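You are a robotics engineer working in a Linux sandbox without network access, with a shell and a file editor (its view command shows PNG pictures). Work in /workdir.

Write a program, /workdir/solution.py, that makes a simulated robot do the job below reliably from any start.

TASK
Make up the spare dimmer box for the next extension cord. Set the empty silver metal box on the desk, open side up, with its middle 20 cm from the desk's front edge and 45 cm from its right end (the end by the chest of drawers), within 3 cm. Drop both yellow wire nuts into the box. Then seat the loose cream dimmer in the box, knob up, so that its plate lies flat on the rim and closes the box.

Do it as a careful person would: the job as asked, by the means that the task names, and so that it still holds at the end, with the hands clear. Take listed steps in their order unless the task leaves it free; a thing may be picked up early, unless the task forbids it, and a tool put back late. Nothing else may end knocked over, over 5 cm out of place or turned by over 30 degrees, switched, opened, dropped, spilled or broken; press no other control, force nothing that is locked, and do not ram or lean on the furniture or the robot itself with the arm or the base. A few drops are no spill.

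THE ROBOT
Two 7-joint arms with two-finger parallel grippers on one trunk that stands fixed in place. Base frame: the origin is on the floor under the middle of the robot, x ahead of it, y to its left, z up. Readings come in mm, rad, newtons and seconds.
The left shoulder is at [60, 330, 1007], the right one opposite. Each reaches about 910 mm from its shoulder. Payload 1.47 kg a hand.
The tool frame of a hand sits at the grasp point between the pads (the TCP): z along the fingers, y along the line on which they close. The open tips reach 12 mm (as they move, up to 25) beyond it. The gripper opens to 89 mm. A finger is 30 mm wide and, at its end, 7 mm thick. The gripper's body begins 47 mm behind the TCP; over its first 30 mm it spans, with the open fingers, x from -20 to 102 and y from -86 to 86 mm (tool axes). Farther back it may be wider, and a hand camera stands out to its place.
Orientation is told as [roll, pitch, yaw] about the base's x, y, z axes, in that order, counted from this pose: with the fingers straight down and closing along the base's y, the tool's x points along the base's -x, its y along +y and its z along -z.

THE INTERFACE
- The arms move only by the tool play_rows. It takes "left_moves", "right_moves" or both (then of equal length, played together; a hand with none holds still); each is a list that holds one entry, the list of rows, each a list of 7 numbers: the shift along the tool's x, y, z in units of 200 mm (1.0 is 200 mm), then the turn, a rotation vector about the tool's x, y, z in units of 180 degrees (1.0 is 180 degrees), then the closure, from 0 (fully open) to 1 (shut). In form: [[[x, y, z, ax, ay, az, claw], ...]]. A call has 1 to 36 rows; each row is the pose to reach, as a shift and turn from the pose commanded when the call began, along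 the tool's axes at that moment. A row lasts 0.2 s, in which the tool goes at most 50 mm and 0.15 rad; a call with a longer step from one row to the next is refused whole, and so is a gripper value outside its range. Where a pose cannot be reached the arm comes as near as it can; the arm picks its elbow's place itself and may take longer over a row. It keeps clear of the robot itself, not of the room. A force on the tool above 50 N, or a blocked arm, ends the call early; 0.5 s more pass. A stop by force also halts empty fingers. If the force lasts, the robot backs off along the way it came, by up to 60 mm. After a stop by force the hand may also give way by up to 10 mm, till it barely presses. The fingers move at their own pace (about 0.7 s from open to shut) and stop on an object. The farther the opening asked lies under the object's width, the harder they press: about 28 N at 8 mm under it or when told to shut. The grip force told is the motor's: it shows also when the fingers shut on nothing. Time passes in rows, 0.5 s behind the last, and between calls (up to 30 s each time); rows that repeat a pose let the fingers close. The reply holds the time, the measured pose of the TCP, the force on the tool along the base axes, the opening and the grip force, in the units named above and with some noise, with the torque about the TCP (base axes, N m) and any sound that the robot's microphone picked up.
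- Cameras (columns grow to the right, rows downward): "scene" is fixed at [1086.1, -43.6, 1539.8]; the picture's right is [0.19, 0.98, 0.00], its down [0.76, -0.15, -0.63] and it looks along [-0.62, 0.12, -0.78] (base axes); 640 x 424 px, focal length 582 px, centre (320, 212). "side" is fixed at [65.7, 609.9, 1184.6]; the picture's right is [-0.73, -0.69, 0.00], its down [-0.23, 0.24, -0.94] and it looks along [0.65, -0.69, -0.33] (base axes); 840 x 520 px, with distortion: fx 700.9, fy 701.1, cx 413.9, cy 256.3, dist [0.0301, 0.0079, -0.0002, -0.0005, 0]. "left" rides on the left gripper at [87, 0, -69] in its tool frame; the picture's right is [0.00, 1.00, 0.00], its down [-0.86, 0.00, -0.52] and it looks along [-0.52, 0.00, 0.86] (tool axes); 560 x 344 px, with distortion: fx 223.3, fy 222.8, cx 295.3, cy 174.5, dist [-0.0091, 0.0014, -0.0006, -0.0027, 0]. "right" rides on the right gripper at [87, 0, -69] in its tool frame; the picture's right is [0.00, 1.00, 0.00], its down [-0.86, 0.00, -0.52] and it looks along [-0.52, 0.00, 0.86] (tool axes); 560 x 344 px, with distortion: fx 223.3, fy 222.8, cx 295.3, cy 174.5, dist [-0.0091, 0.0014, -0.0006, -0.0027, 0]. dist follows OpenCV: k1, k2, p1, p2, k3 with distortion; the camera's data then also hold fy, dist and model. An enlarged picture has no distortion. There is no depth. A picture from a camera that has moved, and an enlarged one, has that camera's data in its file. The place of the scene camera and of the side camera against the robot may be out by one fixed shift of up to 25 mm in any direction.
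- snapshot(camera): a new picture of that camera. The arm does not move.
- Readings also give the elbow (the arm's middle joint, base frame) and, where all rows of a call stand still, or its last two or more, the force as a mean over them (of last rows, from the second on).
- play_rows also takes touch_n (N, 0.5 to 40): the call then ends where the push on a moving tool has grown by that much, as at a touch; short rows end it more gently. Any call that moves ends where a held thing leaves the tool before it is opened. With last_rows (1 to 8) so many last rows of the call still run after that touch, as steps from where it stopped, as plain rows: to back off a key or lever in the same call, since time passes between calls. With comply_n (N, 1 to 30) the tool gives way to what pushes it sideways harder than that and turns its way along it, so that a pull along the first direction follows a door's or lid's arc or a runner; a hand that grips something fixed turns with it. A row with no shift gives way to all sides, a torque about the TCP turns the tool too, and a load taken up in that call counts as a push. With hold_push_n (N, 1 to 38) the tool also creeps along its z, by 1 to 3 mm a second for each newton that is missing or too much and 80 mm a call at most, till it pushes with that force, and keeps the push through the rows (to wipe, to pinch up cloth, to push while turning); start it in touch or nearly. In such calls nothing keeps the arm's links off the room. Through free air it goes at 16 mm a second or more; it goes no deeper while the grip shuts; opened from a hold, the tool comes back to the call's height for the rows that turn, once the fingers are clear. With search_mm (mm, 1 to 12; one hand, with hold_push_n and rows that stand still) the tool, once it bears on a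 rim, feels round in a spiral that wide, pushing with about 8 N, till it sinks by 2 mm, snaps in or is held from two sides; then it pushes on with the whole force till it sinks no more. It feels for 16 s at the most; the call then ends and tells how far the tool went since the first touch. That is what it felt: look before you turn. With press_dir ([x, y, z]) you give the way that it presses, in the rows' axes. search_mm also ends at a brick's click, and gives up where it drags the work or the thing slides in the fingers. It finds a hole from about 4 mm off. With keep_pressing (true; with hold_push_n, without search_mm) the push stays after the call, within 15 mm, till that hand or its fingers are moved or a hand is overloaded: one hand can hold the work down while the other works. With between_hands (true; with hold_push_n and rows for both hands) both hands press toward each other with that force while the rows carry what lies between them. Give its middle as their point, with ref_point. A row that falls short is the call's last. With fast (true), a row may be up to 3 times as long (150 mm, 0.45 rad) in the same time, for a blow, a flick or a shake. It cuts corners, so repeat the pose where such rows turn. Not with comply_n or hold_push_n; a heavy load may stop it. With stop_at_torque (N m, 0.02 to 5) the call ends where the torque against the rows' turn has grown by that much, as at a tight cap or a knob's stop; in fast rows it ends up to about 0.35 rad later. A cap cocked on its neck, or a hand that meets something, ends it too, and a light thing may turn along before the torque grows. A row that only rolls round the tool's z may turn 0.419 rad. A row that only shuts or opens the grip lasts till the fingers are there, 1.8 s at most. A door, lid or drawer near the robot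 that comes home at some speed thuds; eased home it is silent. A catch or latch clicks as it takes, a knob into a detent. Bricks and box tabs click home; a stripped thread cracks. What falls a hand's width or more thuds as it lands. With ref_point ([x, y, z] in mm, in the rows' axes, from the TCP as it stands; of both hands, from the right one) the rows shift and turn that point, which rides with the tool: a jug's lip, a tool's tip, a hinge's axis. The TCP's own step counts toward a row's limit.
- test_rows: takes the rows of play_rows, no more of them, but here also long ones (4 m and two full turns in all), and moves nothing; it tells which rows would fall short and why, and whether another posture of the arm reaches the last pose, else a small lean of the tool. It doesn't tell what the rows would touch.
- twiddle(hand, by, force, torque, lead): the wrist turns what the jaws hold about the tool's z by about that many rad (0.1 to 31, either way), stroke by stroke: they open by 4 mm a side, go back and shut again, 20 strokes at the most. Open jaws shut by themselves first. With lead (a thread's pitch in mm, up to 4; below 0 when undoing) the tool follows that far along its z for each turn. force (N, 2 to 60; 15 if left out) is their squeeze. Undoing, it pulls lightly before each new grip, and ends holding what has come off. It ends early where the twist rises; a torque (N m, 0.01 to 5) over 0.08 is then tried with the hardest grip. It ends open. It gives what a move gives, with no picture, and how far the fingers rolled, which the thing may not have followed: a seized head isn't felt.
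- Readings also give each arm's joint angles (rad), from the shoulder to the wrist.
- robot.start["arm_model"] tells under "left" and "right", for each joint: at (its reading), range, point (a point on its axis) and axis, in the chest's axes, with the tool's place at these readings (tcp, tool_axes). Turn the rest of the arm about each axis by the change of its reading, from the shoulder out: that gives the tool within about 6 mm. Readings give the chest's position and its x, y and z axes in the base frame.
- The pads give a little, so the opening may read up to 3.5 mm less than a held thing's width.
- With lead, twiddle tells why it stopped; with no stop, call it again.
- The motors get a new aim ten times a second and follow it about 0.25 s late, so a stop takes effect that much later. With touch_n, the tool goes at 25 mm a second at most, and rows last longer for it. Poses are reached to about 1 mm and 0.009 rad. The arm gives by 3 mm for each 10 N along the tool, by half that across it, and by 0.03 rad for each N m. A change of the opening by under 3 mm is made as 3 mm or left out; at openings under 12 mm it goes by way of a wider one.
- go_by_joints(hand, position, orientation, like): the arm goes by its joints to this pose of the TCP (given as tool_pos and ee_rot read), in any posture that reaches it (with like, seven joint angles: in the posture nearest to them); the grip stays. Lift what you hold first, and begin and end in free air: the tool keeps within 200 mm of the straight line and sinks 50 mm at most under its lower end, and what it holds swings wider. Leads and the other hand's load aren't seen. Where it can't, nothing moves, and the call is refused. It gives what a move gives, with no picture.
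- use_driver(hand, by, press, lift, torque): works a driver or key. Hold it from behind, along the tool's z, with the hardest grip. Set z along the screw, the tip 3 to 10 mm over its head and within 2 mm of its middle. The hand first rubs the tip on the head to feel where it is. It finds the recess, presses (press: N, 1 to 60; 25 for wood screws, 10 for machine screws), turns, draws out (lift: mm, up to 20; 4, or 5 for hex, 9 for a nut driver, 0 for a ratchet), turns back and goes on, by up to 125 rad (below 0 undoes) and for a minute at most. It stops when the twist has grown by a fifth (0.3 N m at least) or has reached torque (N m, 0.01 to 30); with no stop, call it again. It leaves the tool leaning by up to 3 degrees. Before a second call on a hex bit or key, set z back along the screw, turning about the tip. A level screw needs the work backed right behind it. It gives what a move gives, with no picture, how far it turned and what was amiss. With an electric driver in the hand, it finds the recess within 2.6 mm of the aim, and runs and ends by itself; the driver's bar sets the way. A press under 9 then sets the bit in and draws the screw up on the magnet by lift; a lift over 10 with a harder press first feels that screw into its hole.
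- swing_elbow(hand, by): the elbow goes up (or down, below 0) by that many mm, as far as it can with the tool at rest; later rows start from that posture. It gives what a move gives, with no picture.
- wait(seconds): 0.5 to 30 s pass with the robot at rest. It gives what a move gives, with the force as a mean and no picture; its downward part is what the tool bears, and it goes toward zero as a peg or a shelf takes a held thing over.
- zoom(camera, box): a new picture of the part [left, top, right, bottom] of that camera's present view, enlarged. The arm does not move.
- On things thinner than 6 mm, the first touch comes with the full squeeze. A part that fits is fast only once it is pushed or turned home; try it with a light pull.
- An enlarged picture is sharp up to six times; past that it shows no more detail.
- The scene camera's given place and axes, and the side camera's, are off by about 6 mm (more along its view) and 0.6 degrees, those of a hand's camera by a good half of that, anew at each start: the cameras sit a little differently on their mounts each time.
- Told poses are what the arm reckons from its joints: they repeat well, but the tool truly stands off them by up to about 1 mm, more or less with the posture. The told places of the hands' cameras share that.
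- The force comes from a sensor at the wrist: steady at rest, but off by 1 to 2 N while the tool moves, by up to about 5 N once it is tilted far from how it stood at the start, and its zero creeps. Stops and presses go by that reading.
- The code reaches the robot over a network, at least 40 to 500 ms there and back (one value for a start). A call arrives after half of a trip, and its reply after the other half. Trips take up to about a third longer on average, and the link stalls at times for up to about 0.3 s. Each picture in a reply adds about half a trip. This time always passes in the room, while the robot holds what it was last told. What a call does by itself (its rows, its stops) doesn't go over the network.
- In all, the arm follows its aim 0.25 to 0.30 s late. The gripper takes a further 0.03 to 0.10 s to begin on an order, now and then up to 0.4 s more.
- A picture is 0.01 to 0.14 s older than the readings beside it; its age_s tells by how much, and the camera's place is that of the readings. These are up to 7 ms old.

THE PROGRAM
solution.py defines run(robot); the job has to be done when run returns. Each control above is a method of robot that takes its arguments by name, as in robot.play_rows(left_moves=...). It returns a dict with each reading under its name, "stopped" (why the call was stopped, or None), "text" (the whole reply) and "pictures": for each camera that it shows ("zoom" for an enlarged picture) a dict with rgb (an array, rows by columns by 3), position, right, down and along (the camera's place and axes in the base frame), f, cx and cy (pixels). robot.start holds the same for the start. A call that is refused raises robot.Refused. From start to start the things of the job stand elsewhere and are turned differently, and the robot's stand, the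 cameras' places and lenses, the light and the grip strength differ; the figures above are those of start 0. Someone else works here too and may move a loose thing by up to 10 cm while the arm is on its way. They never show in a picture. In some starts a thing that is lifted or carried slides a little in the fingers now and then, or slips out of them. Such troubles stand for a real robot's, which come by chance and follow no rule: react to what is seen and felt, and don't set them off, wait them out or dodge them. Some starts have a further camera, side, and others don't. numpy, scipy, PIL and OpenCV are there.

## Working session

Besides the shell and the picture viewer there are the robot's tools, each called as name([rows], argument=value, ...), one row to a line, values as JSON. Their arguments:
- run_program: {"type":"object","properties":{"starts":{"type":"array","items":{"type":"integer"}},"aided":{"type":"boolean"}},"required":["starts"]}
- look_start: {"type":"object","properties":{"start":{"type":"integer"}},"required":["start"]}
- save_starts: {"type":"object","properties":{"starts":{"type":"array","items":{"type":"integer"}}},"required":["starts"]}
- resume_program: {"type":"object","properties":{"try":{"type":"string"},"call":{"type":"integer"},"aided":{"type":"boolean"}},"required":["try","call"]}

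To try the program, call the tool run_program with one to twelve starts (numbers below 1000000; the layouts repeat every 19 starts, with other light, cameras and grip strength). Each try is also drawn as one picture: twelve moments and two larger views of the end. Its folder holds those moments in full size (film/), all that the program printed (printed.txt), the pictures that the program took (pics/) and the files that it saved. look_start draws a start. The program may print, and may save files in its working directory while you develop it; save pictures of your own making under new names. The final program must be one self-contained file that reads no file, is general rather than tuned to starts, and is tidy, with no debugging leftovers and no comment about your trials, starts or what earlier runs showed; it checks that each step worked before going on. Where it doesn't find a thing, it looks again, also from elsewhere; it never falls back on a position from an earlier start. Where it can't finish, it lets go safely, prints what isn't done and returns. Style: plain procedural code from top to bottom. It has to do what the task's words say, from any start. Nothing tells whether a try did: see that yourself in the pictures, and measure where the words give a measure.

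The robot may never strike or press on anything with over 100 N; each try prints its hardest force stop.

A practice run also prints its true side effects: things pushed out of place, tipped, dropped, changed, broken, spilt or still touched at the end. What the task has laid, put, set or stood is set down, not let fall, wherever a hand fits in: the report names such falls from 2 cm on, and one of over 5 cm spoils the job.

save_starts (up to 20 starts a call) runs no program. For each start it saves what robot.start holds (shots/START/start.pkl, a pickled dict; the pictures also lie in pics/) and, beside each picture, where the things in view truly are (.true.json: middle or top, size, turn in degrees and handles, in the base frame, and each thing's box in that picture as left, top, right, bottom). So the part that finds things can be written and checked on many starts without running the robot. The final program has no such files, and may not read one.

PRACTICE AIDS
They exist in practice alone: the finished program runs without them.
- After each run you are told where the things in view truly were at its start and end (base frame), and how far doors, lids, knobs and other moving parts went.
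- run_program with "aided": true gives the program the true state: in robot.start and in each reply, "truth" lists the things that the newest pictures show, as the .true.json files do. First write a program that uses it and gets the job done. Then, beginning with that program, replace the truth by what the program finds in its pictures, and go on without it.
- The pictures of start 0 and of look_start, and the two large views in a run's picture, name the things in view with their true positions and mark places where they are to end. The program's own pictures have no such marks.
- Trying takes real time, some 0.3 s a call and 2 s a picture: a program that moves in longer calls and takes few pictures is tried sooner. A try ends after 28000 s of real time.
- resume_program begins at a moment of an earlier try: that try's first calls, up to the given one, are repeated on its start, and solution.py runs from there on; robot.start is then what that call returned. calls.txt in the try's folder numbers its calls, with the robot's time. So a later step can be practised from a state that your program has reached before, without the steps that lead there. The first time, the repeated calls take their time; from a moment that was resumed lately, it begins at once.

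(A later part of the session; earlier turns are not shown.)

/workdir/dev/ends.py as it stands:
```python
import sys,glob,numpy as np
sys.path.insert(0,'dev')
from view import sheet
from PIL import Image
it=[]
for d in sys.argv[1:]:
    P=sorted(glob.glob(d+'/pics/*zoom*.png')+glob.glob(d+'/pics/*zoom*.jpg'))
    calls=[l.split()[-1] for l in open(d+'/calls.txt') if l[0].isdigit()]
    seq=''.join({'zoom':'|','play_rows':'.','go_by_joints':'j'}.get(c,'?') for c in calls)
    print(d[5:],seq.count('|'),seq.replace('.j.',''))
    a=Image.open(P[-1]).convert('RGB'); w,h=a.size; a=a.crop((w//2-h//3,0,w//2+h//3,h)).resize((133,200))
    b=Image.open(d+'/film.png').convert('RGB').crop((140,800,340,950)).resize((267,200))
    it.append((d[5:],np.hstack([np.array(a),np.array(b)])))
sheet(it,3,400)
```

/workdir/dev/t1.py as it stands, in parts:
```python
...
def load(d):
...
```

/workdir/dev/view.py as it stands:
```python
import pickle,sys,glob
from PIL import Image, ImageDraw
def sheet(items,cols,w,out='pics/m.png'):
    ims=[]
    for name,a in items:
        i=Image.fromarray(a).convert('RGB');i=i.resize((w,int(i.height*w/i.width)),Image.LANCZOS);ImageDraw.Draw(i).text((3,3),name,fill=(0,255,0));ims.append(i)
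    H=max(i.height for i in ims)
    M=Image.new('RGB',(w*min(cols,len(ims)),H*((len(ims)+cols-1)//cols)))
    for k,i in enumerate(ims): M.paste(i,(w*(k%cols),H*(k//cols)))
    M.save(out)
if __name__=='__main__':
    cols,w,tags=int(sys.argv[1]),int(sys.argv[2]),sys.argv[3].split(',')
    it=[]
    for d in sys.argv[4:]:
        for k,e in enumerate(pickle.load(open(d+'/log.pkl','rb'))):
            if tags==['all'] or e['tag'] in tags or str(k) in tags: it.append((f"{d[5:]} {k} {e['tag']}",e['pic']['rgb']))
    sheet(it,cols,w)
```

View /workdir/pics/m.png

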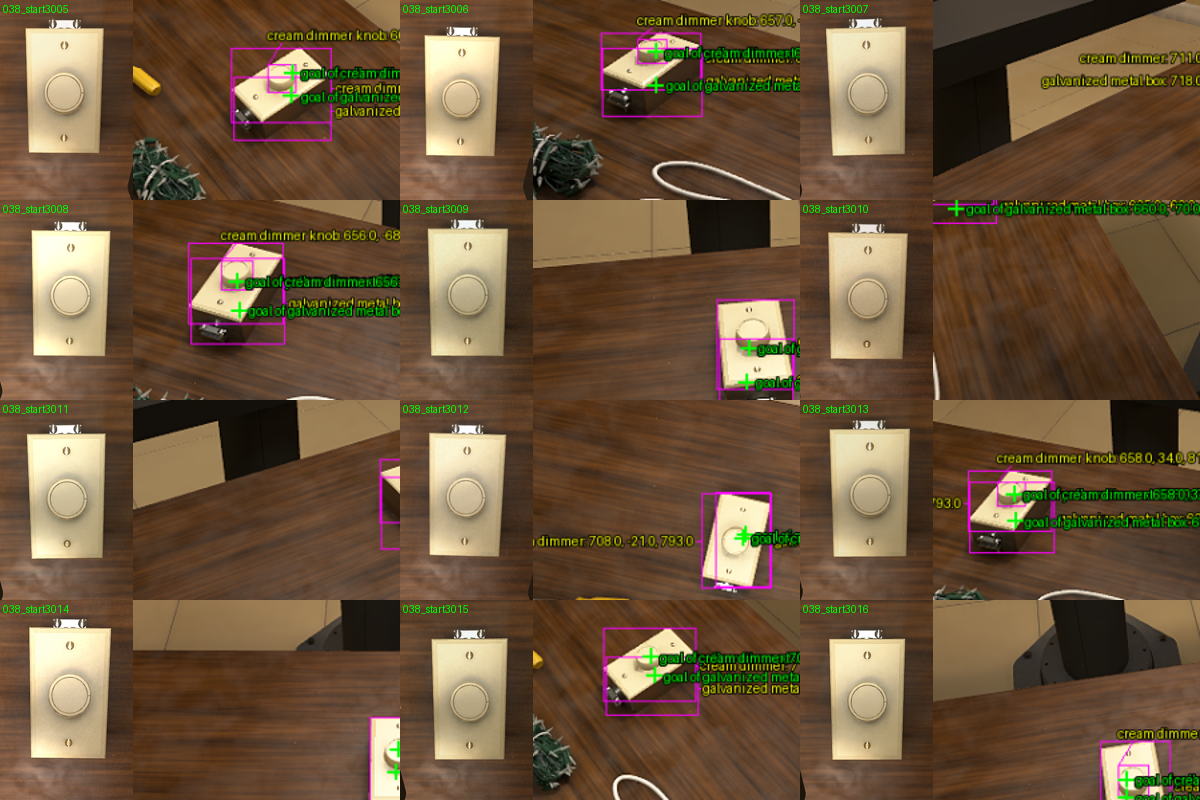

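run_program(starts=[3017,3018,3019,3020,3021,3022,3023,48211,170533,392870,615204,873119])

```text
start 3017: the program ran to its end; ended at 226 s after 115 calls; force stops 0; side effects: none; picture: runs/039_start3017/film.png
truly, at the start (base frame, mm): galvanized metal box middle [560.0, 126.0, 780.0], turned -90.0 degrees; desk front strip top [550.0, 350.0, 760.0], turned -90.0 degrees; yellow wire nut middle [672.0, 145.0, 769.0], turned -64.0 degrees; yellow wire nut middle [479.0, -195.0, 769.0], turned 136.0 degrees; cream dimmer middle [590.0, -359.0, 773.0], turned -39.0 degrees; near clamp screw middle [549.0, 67.0, 787.0], turned to -0.0 degrees (shut 720.0, open 0.0); clamp strap middle [560.0, 67.0, 785.0], slid to 0.1 (shut 2.0, open 0.0); far clamp screw middle [571.0, 67.0, 787.0], turned to -0.0 degrees (shut 720.0, open 0.0); second plate screw middle [558.0, -333.0, 786.0], turned to -0.0 degrees (shut 1080.0, open 0.0); spare dimmer lead middle [527.0, -322.0, 762.0]; spare dimmer lead middle [540.0, -305.0, 762.0]; cream dimmer knob middle [590.0, -359.0, 794.0], turned to 0.0 degrees (shut 0.0, open 300.0)
truly, at the end (base frame, mm): galvanized metal box middle [613.0, -71.0, 780.0], turned 0.0 degrees; desk front strip top [550.0, 350.0, 760.0], turned -90.0 degrees; yellow wire nut middle [638.0, -62.0, 772.0], turned -66.0 degrees; yellow wire nut middle [638.0, -81.0, 772.0], turned 136.0 degrees; cream dimmer middle [606.0, -72.0, 793.0], turned -1.0 degrees; second plate screw middle [565.0, -71.0, 806.0], turned to -0.0 degrees (shut 1080.0, open 0.0); cream dimmer knob middle [606.0, -72.0, 814.0], turned to 0.0 degrees (shut 0.0, open 300.0); spare dimmer lead middle [575.0, -92.0, 772.0]; first plate screw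 middle [648.0, -72.0, 806.0], turned to -0.0 degrees (shut 1080.0, open 0.0); spare dimmer lead middle [576.0, -51.0, 772.0]
truly, parts that move: near clamp screw turns from 720 (shut) to 0 (open) degrees: -0 at the start, -0 to -0 on the way, 0 at the end; clamp strap slides from 2 (shut) to 0 (open) mm: 0.1 at the start, 0.1 to 0.1 on the way, 0.1 at the end; far clamp screw turns from 720 (shut) to 0 (open) degrees: -0 at the start, -0 to -0 on the way, 0 at the end; second plate screw turns from 1080 (shut) to 0 (open) degrees: -0 at the start, -0 to -0 on the way, -0 at the end; cream dimmer knob turns from 0 (shut) to 300 (open) degrees: 0 at the start, 0 to 0 on the way, 0 at the end; first plate screw turns from 1080 (shut) to 0 (open) degrees: -0 at the start, -0 to -0 on the way, -0 at the end; near clamp screw turns from 720 (shut) to 0 (open) degrees: -0 at the start, -0 to -0 on the way, -0 at the end; near clamp screw turns from 720 (shut) to 0 (open) degrees: 0 at the start, 0 to 0 on the way, 0 at the end
Done: the box is in its place, with both wire nuts in it and the dimmer seated.

start 3018: the program ran to its end; ended at 150 s after 97 calls; force stops 0; side effects: none; picture: runs/039_start3018/film.png
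truly, at the start (base frame, mm): galvanized metal box middle [736.0, 269.0, 780.0], turned -90.0 degrees; desk front strip top [650.0, 450.0, 760.0], turned -90.0 degrees; yellow wire nut middle [558.0, 4.0, 769.0], turned -27.0 degrees; yellow wire nut middle [519.0, 182.0, 769.0], turned -38.0 degrees; cream dimmer middle [618.0, -153.0, 773.0], turned 43.0 degrees; cream dimmer knob middle [618.0, -153.0, 794.0], turned to 0.0 degrees (shut 0.0, open 300.0); spare dimmer lead middle [558.0, -195.0, 762.0]; spare dimmer lead middle [572.0, -210.0, 762.0]
truly, at the end (base frame, mm): galvanized metal box middle [716.0, 34.0, 780.0], turned 0.0 degrees; desk front strip top [650.0, 450.0, 760.0], turned -90.0 degrees; yellow wire nut middle [740.0, 26.0, 772.0], turned -23.0 degrees; yellow wire nut middle [740.0, 45.0, 772.0], turned -41.0 degrees; cream dimmer middle [709.0, 34.0, 793.0], turned 0.0 degrees
truly, parts that move: cream dimmer knob turns from 0 (shut) to 300 (open) degrees: 0 at the start, 0 to 0 on the way, 0 at the end; second plate screw turns from 1080 (shut) to 0 (open) degrees: -0 at the start, -0 to -0 on the way, 0 at the end; first plate screw turns from 1080 (shut) to 0 (open) degrees: -0 at the start, -0 to -0 on the way, -0 at the end; near clamp screw turns from 720 (shut) to 0 (open) degrees: -0 at the start, -0 to -0 on the way, 0 at the end; clamp strap slides from 2 (shut) to 0 (open) mm: 0.1 at the start, 0.1 to 0.1 on the way, 0.1 at the end; far clamp screw turns from 720 (shut) to 0 (open) degrees: -0 at the start, -0 to -0 on the way, 0 at the end; wire stripper handle turns from 0 (shut) to 18 (open) degrees: 0 at the start, 0 to 0 on the way, 0 at the end
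Done: the box is in its place, with both wire nuts in it and the dimmer seated.

start 3019: the program ran to its end; ended at 161 s after 101 calls; force stops 0; side effects: none; picture: runs/039_start3019/film.png
truly, at the start (base frame, mm): galvanized metal box middle [600.0, 311.0, 780.0], turned -90.0 degrees; desk front strip top [550.0, 450.0, 760.0], turned -90.0 degrees; yellow wire nut middle [430.0, 142.0, 769.0], turned -107.0 degrees; yellow wire nut middle [488.0, -15.0, 769.0], turned -142.0 degrees; cream dimmer middle [575.0, -228.0, 773.0], turned -15.0 degrees; spare dimmer lead middle [507.0, -199.0, 762.0]; cream dimmer knob middle [575.0, -228.0, 794.0], turned to 0.0 degrees (shut 0.0, open 300.0); spare dimmer lead middle [502.0, -219.0, 762.0]; near clamp screw middle [589.0, 252.0, 787.0], turned to -0.0 degrees (shut 720.0, open 0.0); clamp strap middle [600.0, 252.0, 785.0], slid to 0.1 (shut 2.0, open 0.0); far clamp screw middle [612.0, 252.0, 787.0], turned to -0.0 degrees (shut 720.0, open 0.0); short screwdriver middle [740.0, -168.0, 769.0], turned -82.0 degrees
truly, at the end (base frame, mm): galvanized metal box middle [612.0, 29.0, 780.0], turned 0.0 degrees; desk front strip top [550.0, 450.0, 760.0], turned -90.0 degrees; yellow wire nut middle [637.0, 39.0, 772.0], turned -108.0 degrees; yellow wire nut middle [635.0, 20.0, 772.0], turned -138.0 degrees; cream dimmer middle [605.0, 29.0, 793.0], turned 0.0 degrees; second plate screw middle [564.0, 29.0, 806.0], turned to 0.0 degrees (shut 1080.0, open 0.0); cream dimmer knob middle [605.0, 29.0, 814.0], turned to 0.0 degrees (shut 0.0, open 300.0); spare dimmer lead middle [577.0, 46.0, 772.0]
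truly, parts that move: cream dimmer knob turns from 0 (shut) to 300 (open) degrees: 0 at the start, 0 to 0 on the way, 0 at the end; near clamp screw turns from 720 (shut) to 0 (open) degrees: -0 at the start, -0 to -0 on the way, 0 at the end; clamp strap slides from 2 (shut) to 0 (open) mm: 0.1 at the start, 0.1 to 0.1 on the way, 0.1 at the end; far clamp screw turns from 720 (shut) to 0 (open) degrees: -0 at the start, -0 to -0 on the way, 0 at the end; first plate screw turns from 1080 (shut) to 0 (open) degrees: -0 at the start, -0 to -0 on the way, 0 at the end; second plate screw turns from 1080 (shut) to 0 (open) degrees: -0 at the start, -0 to -0 on the way, 0 at the end; wire stripper handle turns from 0 (shut) to 18 (open) degrees: 0 at the start, 0 to 0 on the way, 0 at the end
Done: the box is in its place, with both wire nuts in it and the dimmer seated.

start 3020: the program ran to its end; ended at 156 s after 95 calls; force stops 0; side effects: none; picture: runs/039_start3020/film.png
truly, at the start (base frame, mm): galvanized metal box middle [680.0, 352.0, 780.0], turned -90.0 degrees; desk front strip top [650.0, 400.0, 760.0], turned -90.0 degrees; yellow wire nut middle [530.0, 115.0, 769.0], turned -45.0 degrees; yellow wire nut middle [645.0, 71.0, 769.0], turned -61.0 degrees; cream dimmer middle [569.0, -149.0, 773.0], turned -96.0 degrees; cream dimmer knob middle [569.0, -149.0, 794.0], turned to 0.0 degrees (shut 0.0, open 300.0); spare dimmer lead middle [566.0, -76.0, 762.0]; spare dimmer lead middle [587.0, -78.0, 762.0]
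truly, at the end (base frame, mm): galvanized metal box middle [714.0, -15.0, 780.0], turned 0.0 degrees; desk front strip top [650.0, 400.0, 760.0], turned -90.0 degrees; yellow wire nut middle [738.0, -5.0, 772.0], turned -47.0 degrees; yellow wire nut middle [739.0, -25.0, 772.0], turned -63.0 degrees; cream dimmer middle [707.0, -15.0, 793.0], turned 0.0 degrees
truly, parts that move: cream dimmer knob turns from 0 (shut) to 300 (open) degrees: 0 at the start, 0 to 0 on the way, 0 at the end; first plate screw turns from 1080 (shut) to 0 (open) degrees: -0 at the start, -0 to -0 on the way, 0 at the end; second plate screw turns from 1080 (shut) to 0 (open) degrees: -0 at the start, -0 to -0 on the way, -0 at the end; near clamp screw turns from 720 (shut) to 0 (open) degrees: -0 at the start, -0 to -0 on the way, 0 at the end; clamp strap slides from 2 (shut) to 0 (open) mm: 0.1 at the start, 0.1 to 0.1 on the way, 0.1 at the end; far clamp screw turns from 720 (shut) to 0 (open) degrees: -0 at the start, -0 to -0 on the way, 0 at the end; wire stripper handle turns from 0 (shut) to 18 (open) degrees: 0 at the start, 0 to 0 on the way, 0 at the end
Done: the box is in its place, with both wire nuts in it and the dimmer seated.

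start 3021: the program ran to its end; ended at 177 s after 100 calls; force stops 0; side effects: none; picture: runs/039_start3021/film.png
truly, at the start (base frame, mm): galvanized metal box middle [682.0, 225.0, 780.0], turned -90.0 degrees; desk front strip top [600.0, 450.0, 760.0], turned -90.0 degrees; yellow wire nut middle [677.0, 327.0, 769.0], turned -146.0 degrees; yellow wire nut middle [467.0, -262.0, 769.0], turned 0.0 degrees; cream dimmer middle [652.0, -223.0, 773.0], turned -171.0 degrees; clamp strap middle [682.0, 166.0, 785.0], slid to 0.1 (shut 2.0, open 0.0); cream dimmer knob middle [652.0, -223.0, 794.0], turned to 0.0 degrees (shut 0.0, open 300.0)
truly, at the end (base frame, mm): galvanized metal box middle [668.0, 31.0, 780.0], turned 0.0 degrees; desk front strip top [600.0, 450.0, 760.0], turned -90.0 degrees; yellow wire nut middle [693.0, 41.0, 772.0], turned -142.0 degrees; yellow wire nut middle [693.0, 22.0, 772.0], turned -1.0 degrees; cream dimmer middle [661.0, 31.0, 793.0], turned 0.0 degrees; second plate screw middle [619.0, 31.0, 806.0], turned to 0.0 degrees (shut 1080.0, open 0.0); cream dimmer knob middle [661.0, 31.0, 814.0], turned to 0.0 degrees (shut 0.0, open 300.0); spare dimmer lead middle [623.0, 45.0, 772.0]
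truly, parts that move: clamp strap slides from 2 (shut) to 0 (open) mm: 0.1 at the start, 0.1 to 0.1 on the way, 0.1 at the end; cream dimmer knob turns from 0 (shut) to 300 (open) degrees: 0 at the start, 0 to 0 on the way, 0 at the end; first plate screw turns from 1080 (shut) to 0 (open) degrees: -0 at the start, -0 to -0 on the way, -0 at the end; second plate screw turns from 1080 (shut) to 0 (open) degrees: -0 at the start, -0 to -0 on the way, 0 at the end; near clamp screw turns from 720 (shut) to 0 (open) degrees: -0 at the start, -0 to -0 on the way, 0 at the end; far clamp screw turns from 720 (shut) to 0 (open) degrees: -0 at the start, -0 to -0 on the way, 0 at the end; wire stripper handle turns from 0 (shut) to 18 (open) degrees: 0 at the start, 0 to 0 on the way, 0 at the end; spinner wheel turns from 0 (shut) to 360 (open) degrees: -0 at the start, -0 to -0 on the way, -0 at the end
Done: the box is in its place, with both wire nuts in it and the dimmer seated.

start 3022: the program ran to its end; ended at 151 s after 98 calls; force stops 0; side effects: none; picture: runs/039_start3022/film.png
truly, at the start (base frame, mm): galvanized metal box middle [570.0, 327.0, 780.0], turned -90.0 degrees; desk front strip top [550.0, 400.0, 760.0], turned -90.0 degrees; yellow wire nut middle [438.0, 42.0, 769.0], turned 113.0 degrees; yellow wire nut middle [565.0, 98.0, 769.0], turned -9.0 degrees; cream dimmer middle [635.0, -387.0, 773.0], turned -77.0 degrees; clamp strap middle [570.0, 268.0, 785.0], slid to 0.1 (shut 2.0, open 0.0)
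truly, at the end (base frame, mm): galvanized metal box middle [619.0, -14.0, 780.0], turned 0.0 degrees; desk front strip top [550.0, 400.0, 760.0], turned -90.0 degrees; yellow wire nut middle [643.0, -23.0, 772.0], turned 108.0 degrees; yellow wire nut middle [650.0, -4.0, 772.0], turned -17.0 degrees; cream dimmer middle [612.0, -15.0, 793.0], turned 0.0 degrees; second plate screw middle [570.0, -14.0, 806.0], turned to 0.0 degrees (shut 1080.0, open 0.0); cream dimmer knob middle [612.0, -15.0, 814.0], turned to 0.0 degrees (shut 0.0, open 300.0)
truly, parts that move: clamp strap slides from 2 (shut) to 0 (open) mm: 0.1 at the start, 0.1 to 0.1 on the way, 0.1 at the end; cream dimmer knob turns from 0 (shut) to 300 (open) degrees: 0 at the start, 0 to 0 on the way, 0 at the end; second plate screw turns from 1080 (shut) to 0 (open) degrees: -0 at the start, -0 to -0 on the way, 0 at the end; first plate screw turns from 1080 (shut) to 0 (open) degrees: -0 at the start, -0 to -0 on the way, -0 at the end; near clamp screw turns from 720 (shut) to 0 (open) degrees: -0 at the start, -0 to -0 on the way, 0 at the end; far clamp screw turns from 720 (shut) to 0 (open) degrees: -0 at the start, -0 to -0 on the way, 0 at the end; wire stripper handle turns from 0 (shut) to 18 (open) degrees: 0 at the start, 0 to 0 on the way, 0 at the end; spinner wheel turns from 0 (shut) to 360 (open) degrees: -0 at the start, -0 to -0 on the way, -0 at the end
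Done: the box is in its place, with both wire nuts in it and the dimmer seated.

start 3023: the program ran to its end; ended at 190 s after 123 calls; force stops 0; side effects: none; picture: runs/039_start3023/film.png
truly, at the start (base frame, mm): galvanized metal box middle [700.0, 213.0, 780.0], turned -90.0 degrees; desk front strip top [600.0, 350.0, 760.0], turned -90.0 degrees; yellow wire nut middle [525.0, -26.0, 769.0], turned 124.0 degrees; yellow wire nut middle [479.0, -7.0, 769.0], turned -81.0 degrees; cream dimmer middle [620.0, -431.0, 773.0], turned 41.0 degrees; cream dimmer knob middle [620.0, -431.0, 794.0], turned to 0.0 degrees (shut 0.0, open 300.0); spare dimmer lead middle [558.0, -471.0, 762.0]; spare dimmer lead middle [572.0, -487.0, 762.0]; short screwdriver middle [790.0, -268.0, 769.0], turned -82.0 degrees
truly, at the end (base frame, mm): galvanized metal box middle [667.0, -69.0, 780.0], turned -1.0 degrees; desk front strip top [600.0, 350.0, 760.0], turned -90.0 degrees; yellow wire nut middle [691.0, -79.0, 772.0], turned 125.0 degrees; yellow wire nut middle [693.0, -57.0, 772.0], turned -78.0 degrees; cream dimmer middle [660.0, -69.0, 793.0], turned -1.0 degrees; second plate screw middle [618.0, -68.0, 806.0], turned to 0.0 degrees (shut 1080.0, open 0.0); cream dimmer knob middle [660.0, -69.0, 814.0], turned to 0.0 degrees (shut 0.0, open 300.0); spare dimmer lead middle [613.0, -56.0, 776.0]
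truly, parts that move: cream dimmer knob turns from 0 (shut) to 300 (open) degrees: 0 at the start, 0 to 0 on the way, 0 at the end; clamp strap slides from 2 (shut) to 0 (open) mm: 0.1 at the start, 0.1 to 0.1 on the way, 0.1 at the end; second plate screw turns from 1080 (shut) to 0 (open) degrees: -0 at the start, -0 to -0 on the way, 0 at the end; first plate screw turns from 1080 (shut) to 0 (open) degrees: -0 at the start, -0 to -0 on the way, -0 at the end; near clamp screw turns from 720 (shut) to 0 (open) degrees: -0 at the start, -0 to -0 on the way, 0 at the end; far clamp screw turns from 720 (shut) to 0 (open) degrees: -0 at the start, -0 to -0 on the way, 0 at the end; wire stripper handle turns from 0 (shut) to 18 (open) degrees: 0 at the start, 0 to 0 on the way, 0 at the end; spinner wheel turns from 0 (shut) to 360 (open) degrees: -0 at the start, -0 to -0 on the way, -0 at the end
Done: the box is in its place, with both wire nuts in it and the dimmer seated.

start 48211: the program ran to its end; ended at 259 s after 155 calls; force stops 0; side effects: none; picture: runs/039_start48211/film.png
truly, at the start (base frame, mm): galvanized metal box middle [655.0, 365.0, 780.0], turned -90.0 degrees; desk front strip top [600.0, 350.0, 760.0], turned -90.0 degrees; yellow wire nut middle [493.0, 258.0, 769.0], turned 133.0 degrees; yellow wire nut middle [470.0, -170.0, 769.0], turned 26.0 degrees; cream dimmer middle [669.0, -278.0, 773.0], turned -4.0 degrees; near clamp screw middle [644.0, 306.0, 787.0], turned to -0.0 degrees (shut 720.0, open 0.0); clamp strap middle [655.0, 306.0, 785.0], slid to 0.1 (shut 2.0, open 0.0); far clamp screw middle [667.0, 306.0, 787.0], turned to -0.0 degrees (shut 720.0, open 0.0); second plate screw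 middle [628.0, -276.0, 786.0], turned to -0.0 degrees (shut 1080.0, open 0.0); spare dimmer lead middle [597.0, -263.0, 762.0]; spare dimmer lead middle [596.0, -284.0, 762.0]; cream dimmer knob middle [669.0, -278.0, 794.0], turned to 0.0 degrees (shut 0.0, open 300.0); first plate screw middle [710.0, -281.0, 786.0], turned to -0.0 degrees (shut 1080.0, open 0.0); extension cord middle [820.0, 197.0, 764.0]; short screwdriver middle [790.0, -268.0, 769.0], turned -82.0 degrees; extension cord middle [860.0, 333.0, 766.0]
truly, at the end (base frame, mm): galvanized metal box middle [666.0, -67.0, 780.0], turned 0.0 degrees; desk front strip top [600.0, 350.0, 760.0], turned -90.0 degrees; yellow wire nut middle [689.0, -58.0, 772.0], turned 133.0 degrees; yellow wire nut middle [689.0, -76.0, 772.0], turned 23.0 degrees; cream dimmer middle [658.0, -67.0, 793.0], turned 0.0 degrees; second plate screw middle [617.0, -67.0, 806.0], turned to 0.0 degrees (shut 1080.0, open 0.0); cream dimmer knob middle [658.0, -67.0, 814.0], turned to 0.0 degrees (shut 0.0, open 300.0); spare dimmer lead middle [612.0, -76.0, 776.0]
truly, parts that move: near clamp screw turns from 720 (shut) to 0 (open) degrees: -0 at the start, -0 to -0 on the way, 0 at the end; clamp strap slides from 2 (shut) to 0 (open) mm: 0.1 at the start, 0.1 to 0.1 on the way, 0.1 at the end; far clamp screw turns from 720 (shut) to 0 (open) degrees: -0 at the start, -0 to -0 on the way, 0 at the end; second plate screw turns from 1080 (shut) to 0 (open) degrees: -0 at the start, -0 to -0 on the way, 0 at the end; cream dimmer knob turns from 0 (shut) to 300 (open) degrees: 0 at the start, 0 to 0 on the way, 0 at the end; first plate screw turns from 1080 (shut) to 0 (open) degrees: -0 at the start, -0 to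 -0 on the way, 0 at the end; near clamp screw turns from 720 (shut) to 0 (open) degrees: -0 at the start, -0 to -0 on the way, 0 at the end; near clamp screw turns from 720 (shut) to 0 (open) degrees: 0 at the start, 0 to 0 on the way, 0 at the end
Done: the box is in its place, with both wire nuts in it and the dimmer seated.

start 170533: the program ran to its end; ended at 162 s after 96 calls; force stops 0; side effects: none; picture: runs/039_start170533/film.png
truly, at the start (base frame, mm): galvanized metal box middle [655.0, 365.0, 780.0], turned -90.0 degrees; desk front strip top [600.0, 350.0, 760.0], turned -90.0 degrees; yellow wire nut middle [493.0, 258.0, 769.0], turned 133.0 degrees; yellow wire nut middle [470.0, -170.0, 769.0], turned 26.0 degrees; cream dimmer middle [669.0, -278.0, 773.0], turned -4.0 degrees; second plate screw middle [628.0, -276.0, 786.0], turned to -0.0 degrees (shut 1080.0, open 0.0); spare dimmer lead middle [597.0, -263.0, 762.0]; cream dimmer knob middle [669.0, -278.0, 794.0], turned to 0.0 degrees (shut 0.0, open 300.0); spare dimmer lead middle [596.0, -284.0, 762.0]; first plate screw middle [710.0, -281.0, 786.0], turned to -0.0 degrees (shut 1080.0, open 0.0); short screwdriver middle [790.0, -268.0, 769.0], turned -82.0 degrees; string light bundle middle [846.0, -62.0, 782.0], turned -78.0 degrees; near clamp screw middle [644.0, 306.0, 787.0], turned to -0.0 degrees (shut 720.0, open 0.0); clamp strap middle [655.0, 306.0, 785.0], slid to 0.1 (shut 2.0, open 0.0); far clamp screw middle [667.0, 306.0, 787.0], turned to -0.0 degrees (shut 720.0, open 0.0); string light wire middle [898.0, -155.0, 766.0]
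truly, at the end (base frame, mm): galvanized metal box middle [663.0, -64.0, 780.0], turned 0.0 degrees; desk front strip top [600.0, 350.0, 760.0], turned -90.0 degrees; yellow wire nut middle [689.0, -54.0, 772.0], turned 134.0 degrees; yellow wire nut middle [688.0, -72.0, 772.0], turned 24.0 degrees; cream dimmer middle [656.0, -64.0, 793.0], turned 0.0 degrees; second plate screw middle [615.0, -64.0, 806.0], turned to 0.0 degrees (shut 1080.0, open 0.0); cream dimmer knob middle [656.0, -64.0, 814.0], turned to 0.0 degrees (shut 0.0, open 300.0); spare dimmer lead middle [614.0, -81.0, 778.0]
truly, parts that move: second plate screw turns from 1080 (shut) to 0 (open) degrees: -0 at the start, -0 to -0 on the way, 0 at the end; cream dimmer knob turns from 0 (shut) to 300 (open) degrees: 0 at the start, 0 to 0 on the way, 0 at the end; first plate screw turns from 1080 (shut) to 0 (open) degrees: -0 at the start, -0 to -0 on the way, 0 at the end; near clamp screw turns from 720 (shut) to 0 (open) degrees: -0 at the start, -0 to -0 on the way, 0 at the end; clamp strap slides from 2 (shut) to 0 (open) mm: 0.1 at the start, 0.1 to 0.1 on the way, 0.1 at the end; far clamp screw turns from 720 (shut) to 0 (open) degrees: -0 at the start, -0 to -0 on the way, 0 at the end; near clamp screw turns from 720 (shut) to 0 (open) degrees: -0 at the start, -0 to -0 on the way, -0 at the end; near clamp screw turns from 720 (shut) to 0 (open) degrees: 0 at the start, 0 to 0 on the way, 0 at the end
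Done: the box is in its place, with both wire nuts in it and the dimmer seated.

start 392870: the program ran to its end; ended at 235 s after 134 calls; force stops 0; side effects: none; picture: runs/039_start392870/film.png
truly, at the start (base frame, mm): galvanized metal box middle [715.0, 261.0, 780.0], turned -90.0 degrees; desk front strip top [600.0, 400.0, 760.0], turned -90.0 degrees; yellow wire nut middle [615.0, 271.0, 769.0], turned -170.0 degrees; yellow wire nut middle [473.0, -132.0, 769.0], turned -106.0 degrees; cream dimmer middle [563.0, -267.0, 773.0], turned 180.0 degrees; cream dimmer knob middle [563.0, -267.0, 794.0], turned to 0.0 degrees (shut 0.0, open 300.0); near clamp screw middle [704.0, 202.0, 787.0], turned to -0.0 degrees (shut 720.0, open 0.0); clamp strap middle [715.0, 202.0, 785.0], slid to 0.1 (shut 2.0, open 0.0); far clamp screw middle [727.0, 202.0, 787.0], turned to -0.0 degrees (shut 720.0, open 0.0); spare dimmer lead middle [636.0, -257.0, 762.0]; spare dimmer lead middle [636.0, -278.0, 762.0]
truly, at the end (base frame, mm): galvanized metal box middle [668.0, -17.0, 780.0], turned 0.0 degrees; desk front strip top [600.0, 400.0, 760.0], turned -90.0 degrees; yellow wire nut middle [692.0, -6.0, 772.0], turned -170.0 degrees; yellow wire nut middle [694.0, -26.0, 772.0], turned -106.0 degrees; cream dimmer middle [661.0, -17.0, 793.0], turned -1.0 degrees; second plate screw middle [619.0, -17.0, 806.0], turned to -0.0 degrees (shut 1080.0, open 0.0)
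truly, parts that move: cream dimmer knob turns from 0 (shut) to 300 (open) degrees: 0 at the start, 0 to 0 on the way, 0 at the end; near clamp screw turns from 720 (shut) to 0 (open) degrees: -0 at the start, -0 to -0 on the way, 0 at the end; clamp strap slides from 2 (shut) to 0 (open) mm: 0.1 at the start, 0.1 to 0.1 on the way, 0.1 at the end; far clamp screw turns from 720 (shut) to 0 (open) degrees: -0 at the start, -0 to -0 on the way, 0 at the end; second plate screw turns from 1080 (shut) to 0 (open) degrees: -0 at the start, -0 to -0 on the way, -0 at the end; first plate screw turns from 1080 (shut) to 0 (open) degrees: -0 at the start, -0 to -0 on the way, -0 at the end; wire stripper handle turns from 0 (shut) to 18 (open) degrees: 0 at the start, 0 to 0 on the way, 0 at the end
Done: the box is in its place, with both wire nuts in it and the dimmer seated.

start 615204: the program ran to its end; ended at 193 s after 97 calls; force stops 0; side effects: none; picture: runs/039_start615204/film.png
truly, at the start (base frame, mm): galvanized metal box middle [563.0, 323.0, 780.0], turned -90.0 degrees; desk front strip top [550.0, 450.0, 760.0], turned -90.0 degrees; yellow wire nut middle [667.0, 139.0, 769.0], turned -48.0 degrees; yellow wire nut middle [447.0, -249.0, 769.0], turned 70.0 degrees; cream dimmer middle [650.0, -321.0, 773.0], turned 97.0 degrees; near clamp screw middle [552.0, 264.0, 787.0], turned to -0.0 degrees (shut 720.0, open 0.0); clamp strap middle [563.0, 264.0, 785.0], slid to 0.1 (shut 2.0, open 0.0); far clamp screw middle [574.0, 264.0, 787.0], turned to -0.0 degrees (shut 720.0, open 0.0); extension cord middle [770.0, 297.0, 764.0]
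truly, at the end (base frame, mm): galvanized metal box middle [613.0, 32.0, 780.0], turned 0.0 degrees; desk front strip top [550.0, 450.0, 760.0], turned -90.0 degrees; yellow wire nut middle [638.0, 42.0, 772.0], turned -69.0 degrees; yellow wire nut middle [638.0, 24.0, 772.0], turned 74.0 degrees; cream dimmer middle [606.0, 32.0, 793.0], turned -1.0 degrees; second plate screw middle [565.0, 32.0, 806.0], turned to 0.0 degrees (shut 1080.0, open 0.0); cream dimmer knob middle [606.0, 32.0, 814.0], turned to 0.0 degrees (shut 0.0, open 300.0); spare dimmer lead middle [576.0, 53.0, 772.0]
truly, parts that move: near clamp screw turns from 720 (shut) to 0 (open) degrees: -0 at the start, -0 to -0 on the way, 0 at the end; clamp strap slides from 2 (shut) to 0 (open) mm: 0.1 at the start, 0.1 to 0.1 on the way, 0.1 at the end; far clamp screw turns from 720 (shut) to 0 (open) degrees: -0 at the start, -0 to -0 on the way, 0 at the end; first plate screw turns from 1080 (shut) to 0 (open) degrees: -0 at the start, -0 to -0 on the way, 0 at the end; cream dimmer knob turns from 0 (shut) to 300 (open) degrees: 0 at the start, 0 to 0 on the way, 0 at the end; second plate screw turns from 1080 (shut) to 0 (open) degrees: -0 at the start, -0 to -0 on the way, 0 at the end; wire stripper handle turns from 0 (shut) to 18 (open) degrees: 0 at the start, 0 to 0 on the way, 0 at the end
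Done: the box is in its place, with both wire nuts in it and the dimmer seated.

start 873119: the program ran to its end; ended at 159 s after 101 calls; force stops 0; side effects: none; picture: runs/039_start873119/film.png
truly, at the start (base frame, mm): galvanized metal box middle [743.0, 233.0, 780.0], turned -90.0 degrees; desk front strip top [650.0, 450.0, 760.0], turned -90.0 degrees; yellow wire nut middle [712.0, 131.0, 769.0], turned 157.0 degrees; yellow wire nut middle [517.0, 102.0, 769.0], turned -131.0 degrees; cream dimmer middle [738.0, -233.0, 773.0], turned 103.0 degrees; cream dimmer knob middle [738.0, -233.0, 794.0], turned to 0.0 degrees (shut 0.0, open 300.0)
truly, at the end (base frame, mm): galvanized metal box middle [717.0, 33.0, 780.0], turned 1.0 degrees; desk front strip top [650.0, 450.0, 760.0], turned -90.0 degrees; yellow wire nut middle [741.0, 25.0, 772.0], turned 163.0 degrees; yellow wire nut middle [741.0, 44.0, 772.0], turned -133.0 degrees; cream dimmer middle [710.0, 33.0, 793.0], turned 0.0 degrees
truly, parts that move: cream dimmer knob turns from 0 (shut) to 300 (open) degrees: 0 at the start, 0 to 0 on the way, 0 at the end; first plate screw turns from 1080 (shut) to 0 (open) degrees: -0 at the start, -0 to -0 on the way, -0 at the end; second plate screw turns from 1080 (shut) to 0 (open) degrees: -0 at the start, -0 to -0 on the way, 0 at the end; clamp strap slides from 2 (shut) to 0 (open) mm: 0.1 at the start, 0.1 to 0.1 on the way, 0.1 at the end; far clamp screw turns from 720 (shut) to 0 (open) degrees: -0 at the start, -0 to -0 on the way, 0 at the end; near clamp screw turns from 720 (shut) to 0 (open) degrees: -0 at the start, -0 to -0 on the way, 0 at the end; wire stripper handle turns from 0 (shut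) to 18 (open) degrees: 0 at the start, 0 to 0 on the way, 0 at the end
Done: the box is in its place, with both wire nuts in it and the dimmer seated.
```

```bash
cd /workdir; python3 dev/ends.py runs/039_* | sed -e 's/\(\.|\)\{10\}//'; cmp solution.py dev/core.py && cmp solution.py runs/039_start3017/solution.py && echo same; python3 - <<'E'
import sys,glob,numpy as np
sys.path.insert(0,'dev')
from view import sheet
from PIL import Image
it=[]
for d in sorted(glob.glob('runs/039_*')):
    a=Image.open(sorted(glob.glob(d+'/pics/*zoom*.png'))[-1]).convert('RGB'); w,h=a.size
    it.append((d[14:],np.array(a.crop((w//2-h//3,0,w//2+h//3,h)))))
sheet(it,6,150)
E
```

```text
039_start170533 32 .|.|.......|.|.|.|....|.....|.|.|.|....|.....|.|.|.|.|...|.|...|..|....|.
039_start3017 36 .|.|......|.|.|.|.......|.|.|.|....|.....|.|.|.|....|.....|.|.|.|.|...|.|...|..|....|.
039_start3018 32 .|.|.......|.|.|.|....|.....|.|.|.|....|.....|..|.|.|.|...|.|...|..|....|.
039_start3019 32 .|.|.......|.|.|.|....|.....|.|.|.|....|.....|.|.|.|.|...|.|...|..|......|.
039_start3020 32 .|.|.......|.|.|.|....|.....|.|.|.|....|.....|..|.|.|.|....|.|...|..|....|.
039_start3021 33 .|.|.......|.|.|.|....|.....|.|.|.|.|....|.....|.|.|.|..|....|.|...|..|....|.
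039_start3022 32 .|.|.......|.|.|.|....|.....|.|.|.|....|.....|..|.|.|.|....|.|...|..|....|.
039_start3023 39 .|.|.......|.|.|.|....|.....|.|.|.|....|.....|.|.|.|.|......|.|.|.|.|.|.|....|.|....|..|....|.
039_start392870 42 .|.|.......|.|.|.|......|.|.|.|....|.....|.|.|.|....|.....|.|.|.|..|.......|.|.|.|.|..|....|.|....|..|....|.
039_start48211 49 .|.|......|.|.|.|......|.|.|.|......|.|.|.|.......|.|.|.|....|.....|.|.|.|....|.....|.|.|.|.|...|.|...|..|..|..|..|..|......|.....|.
039_start615204 32 .|.|.......|.|.|.|....|.....|.|.|.|....|.....|.|.|.|.|....|.|...|..|....|.
039_start873119 32 .|.|.......|.|.|.|....|.....|.|.|.|....|.....|..|.|.|.|....|.|...|..|....|.
same
```

View /workdir/pics/m.png

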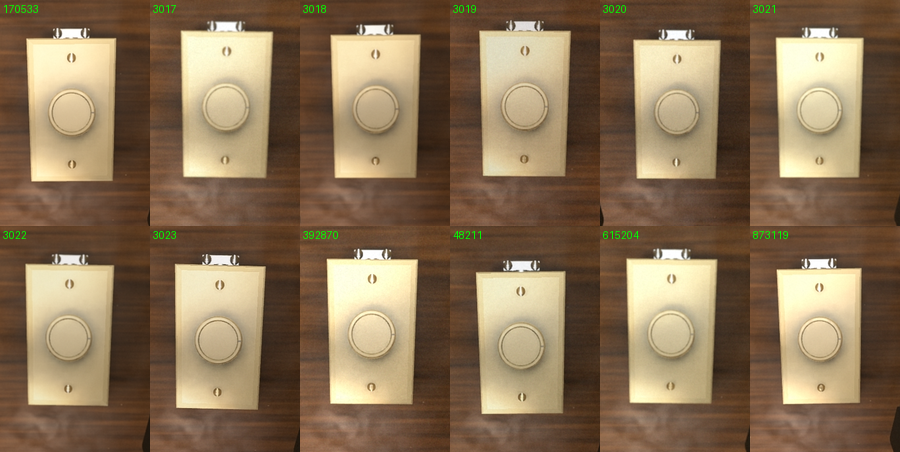

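```bash
cd /workdir; python3 - <<'E'
import sys,glob,json,numpy as np
sys.path.insert(0,'dev')
from view import sheet
from PIL import Image
it=[]
for s,ks in (('3017',[12]),('48211',[12,16,20]),('392870',[15,17,18,32]),('3023',[28])):
    P=sorted(glob.glob(f'runs/039_start{s}/pics/*zoom*.png'))
    for k in ks:
        j=json.load(open(P[k][:-3]+'json')); pos=[v for n,v in j.items() if 'pos' in n][0]
        it.append((f'{s} {k} {np.round(pos).astype(int)}',np.array(Image.open(P[k]).convert('RGB'))))
sheet(it,3,320)
E
```

```text
(no output)
```

View /workdir/pics/m.png

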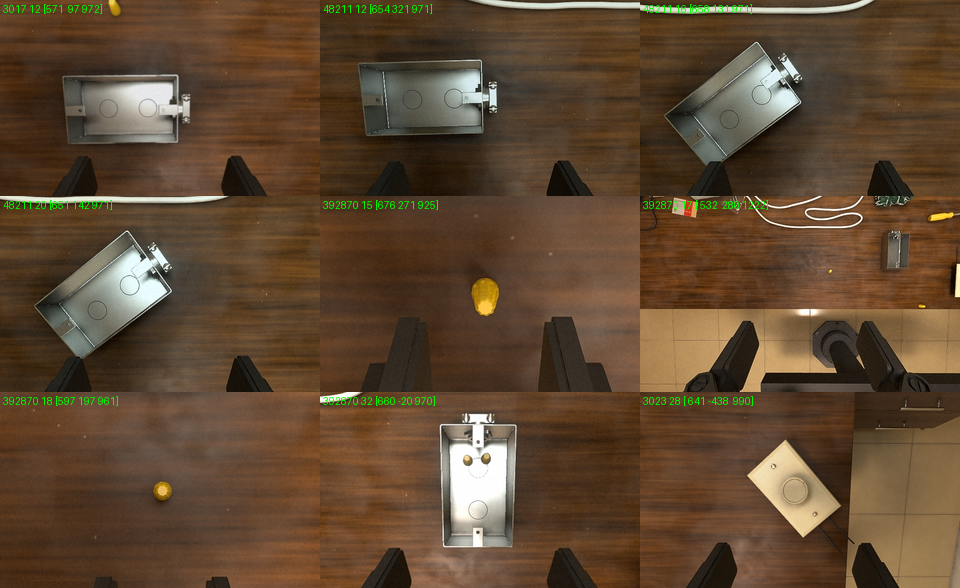

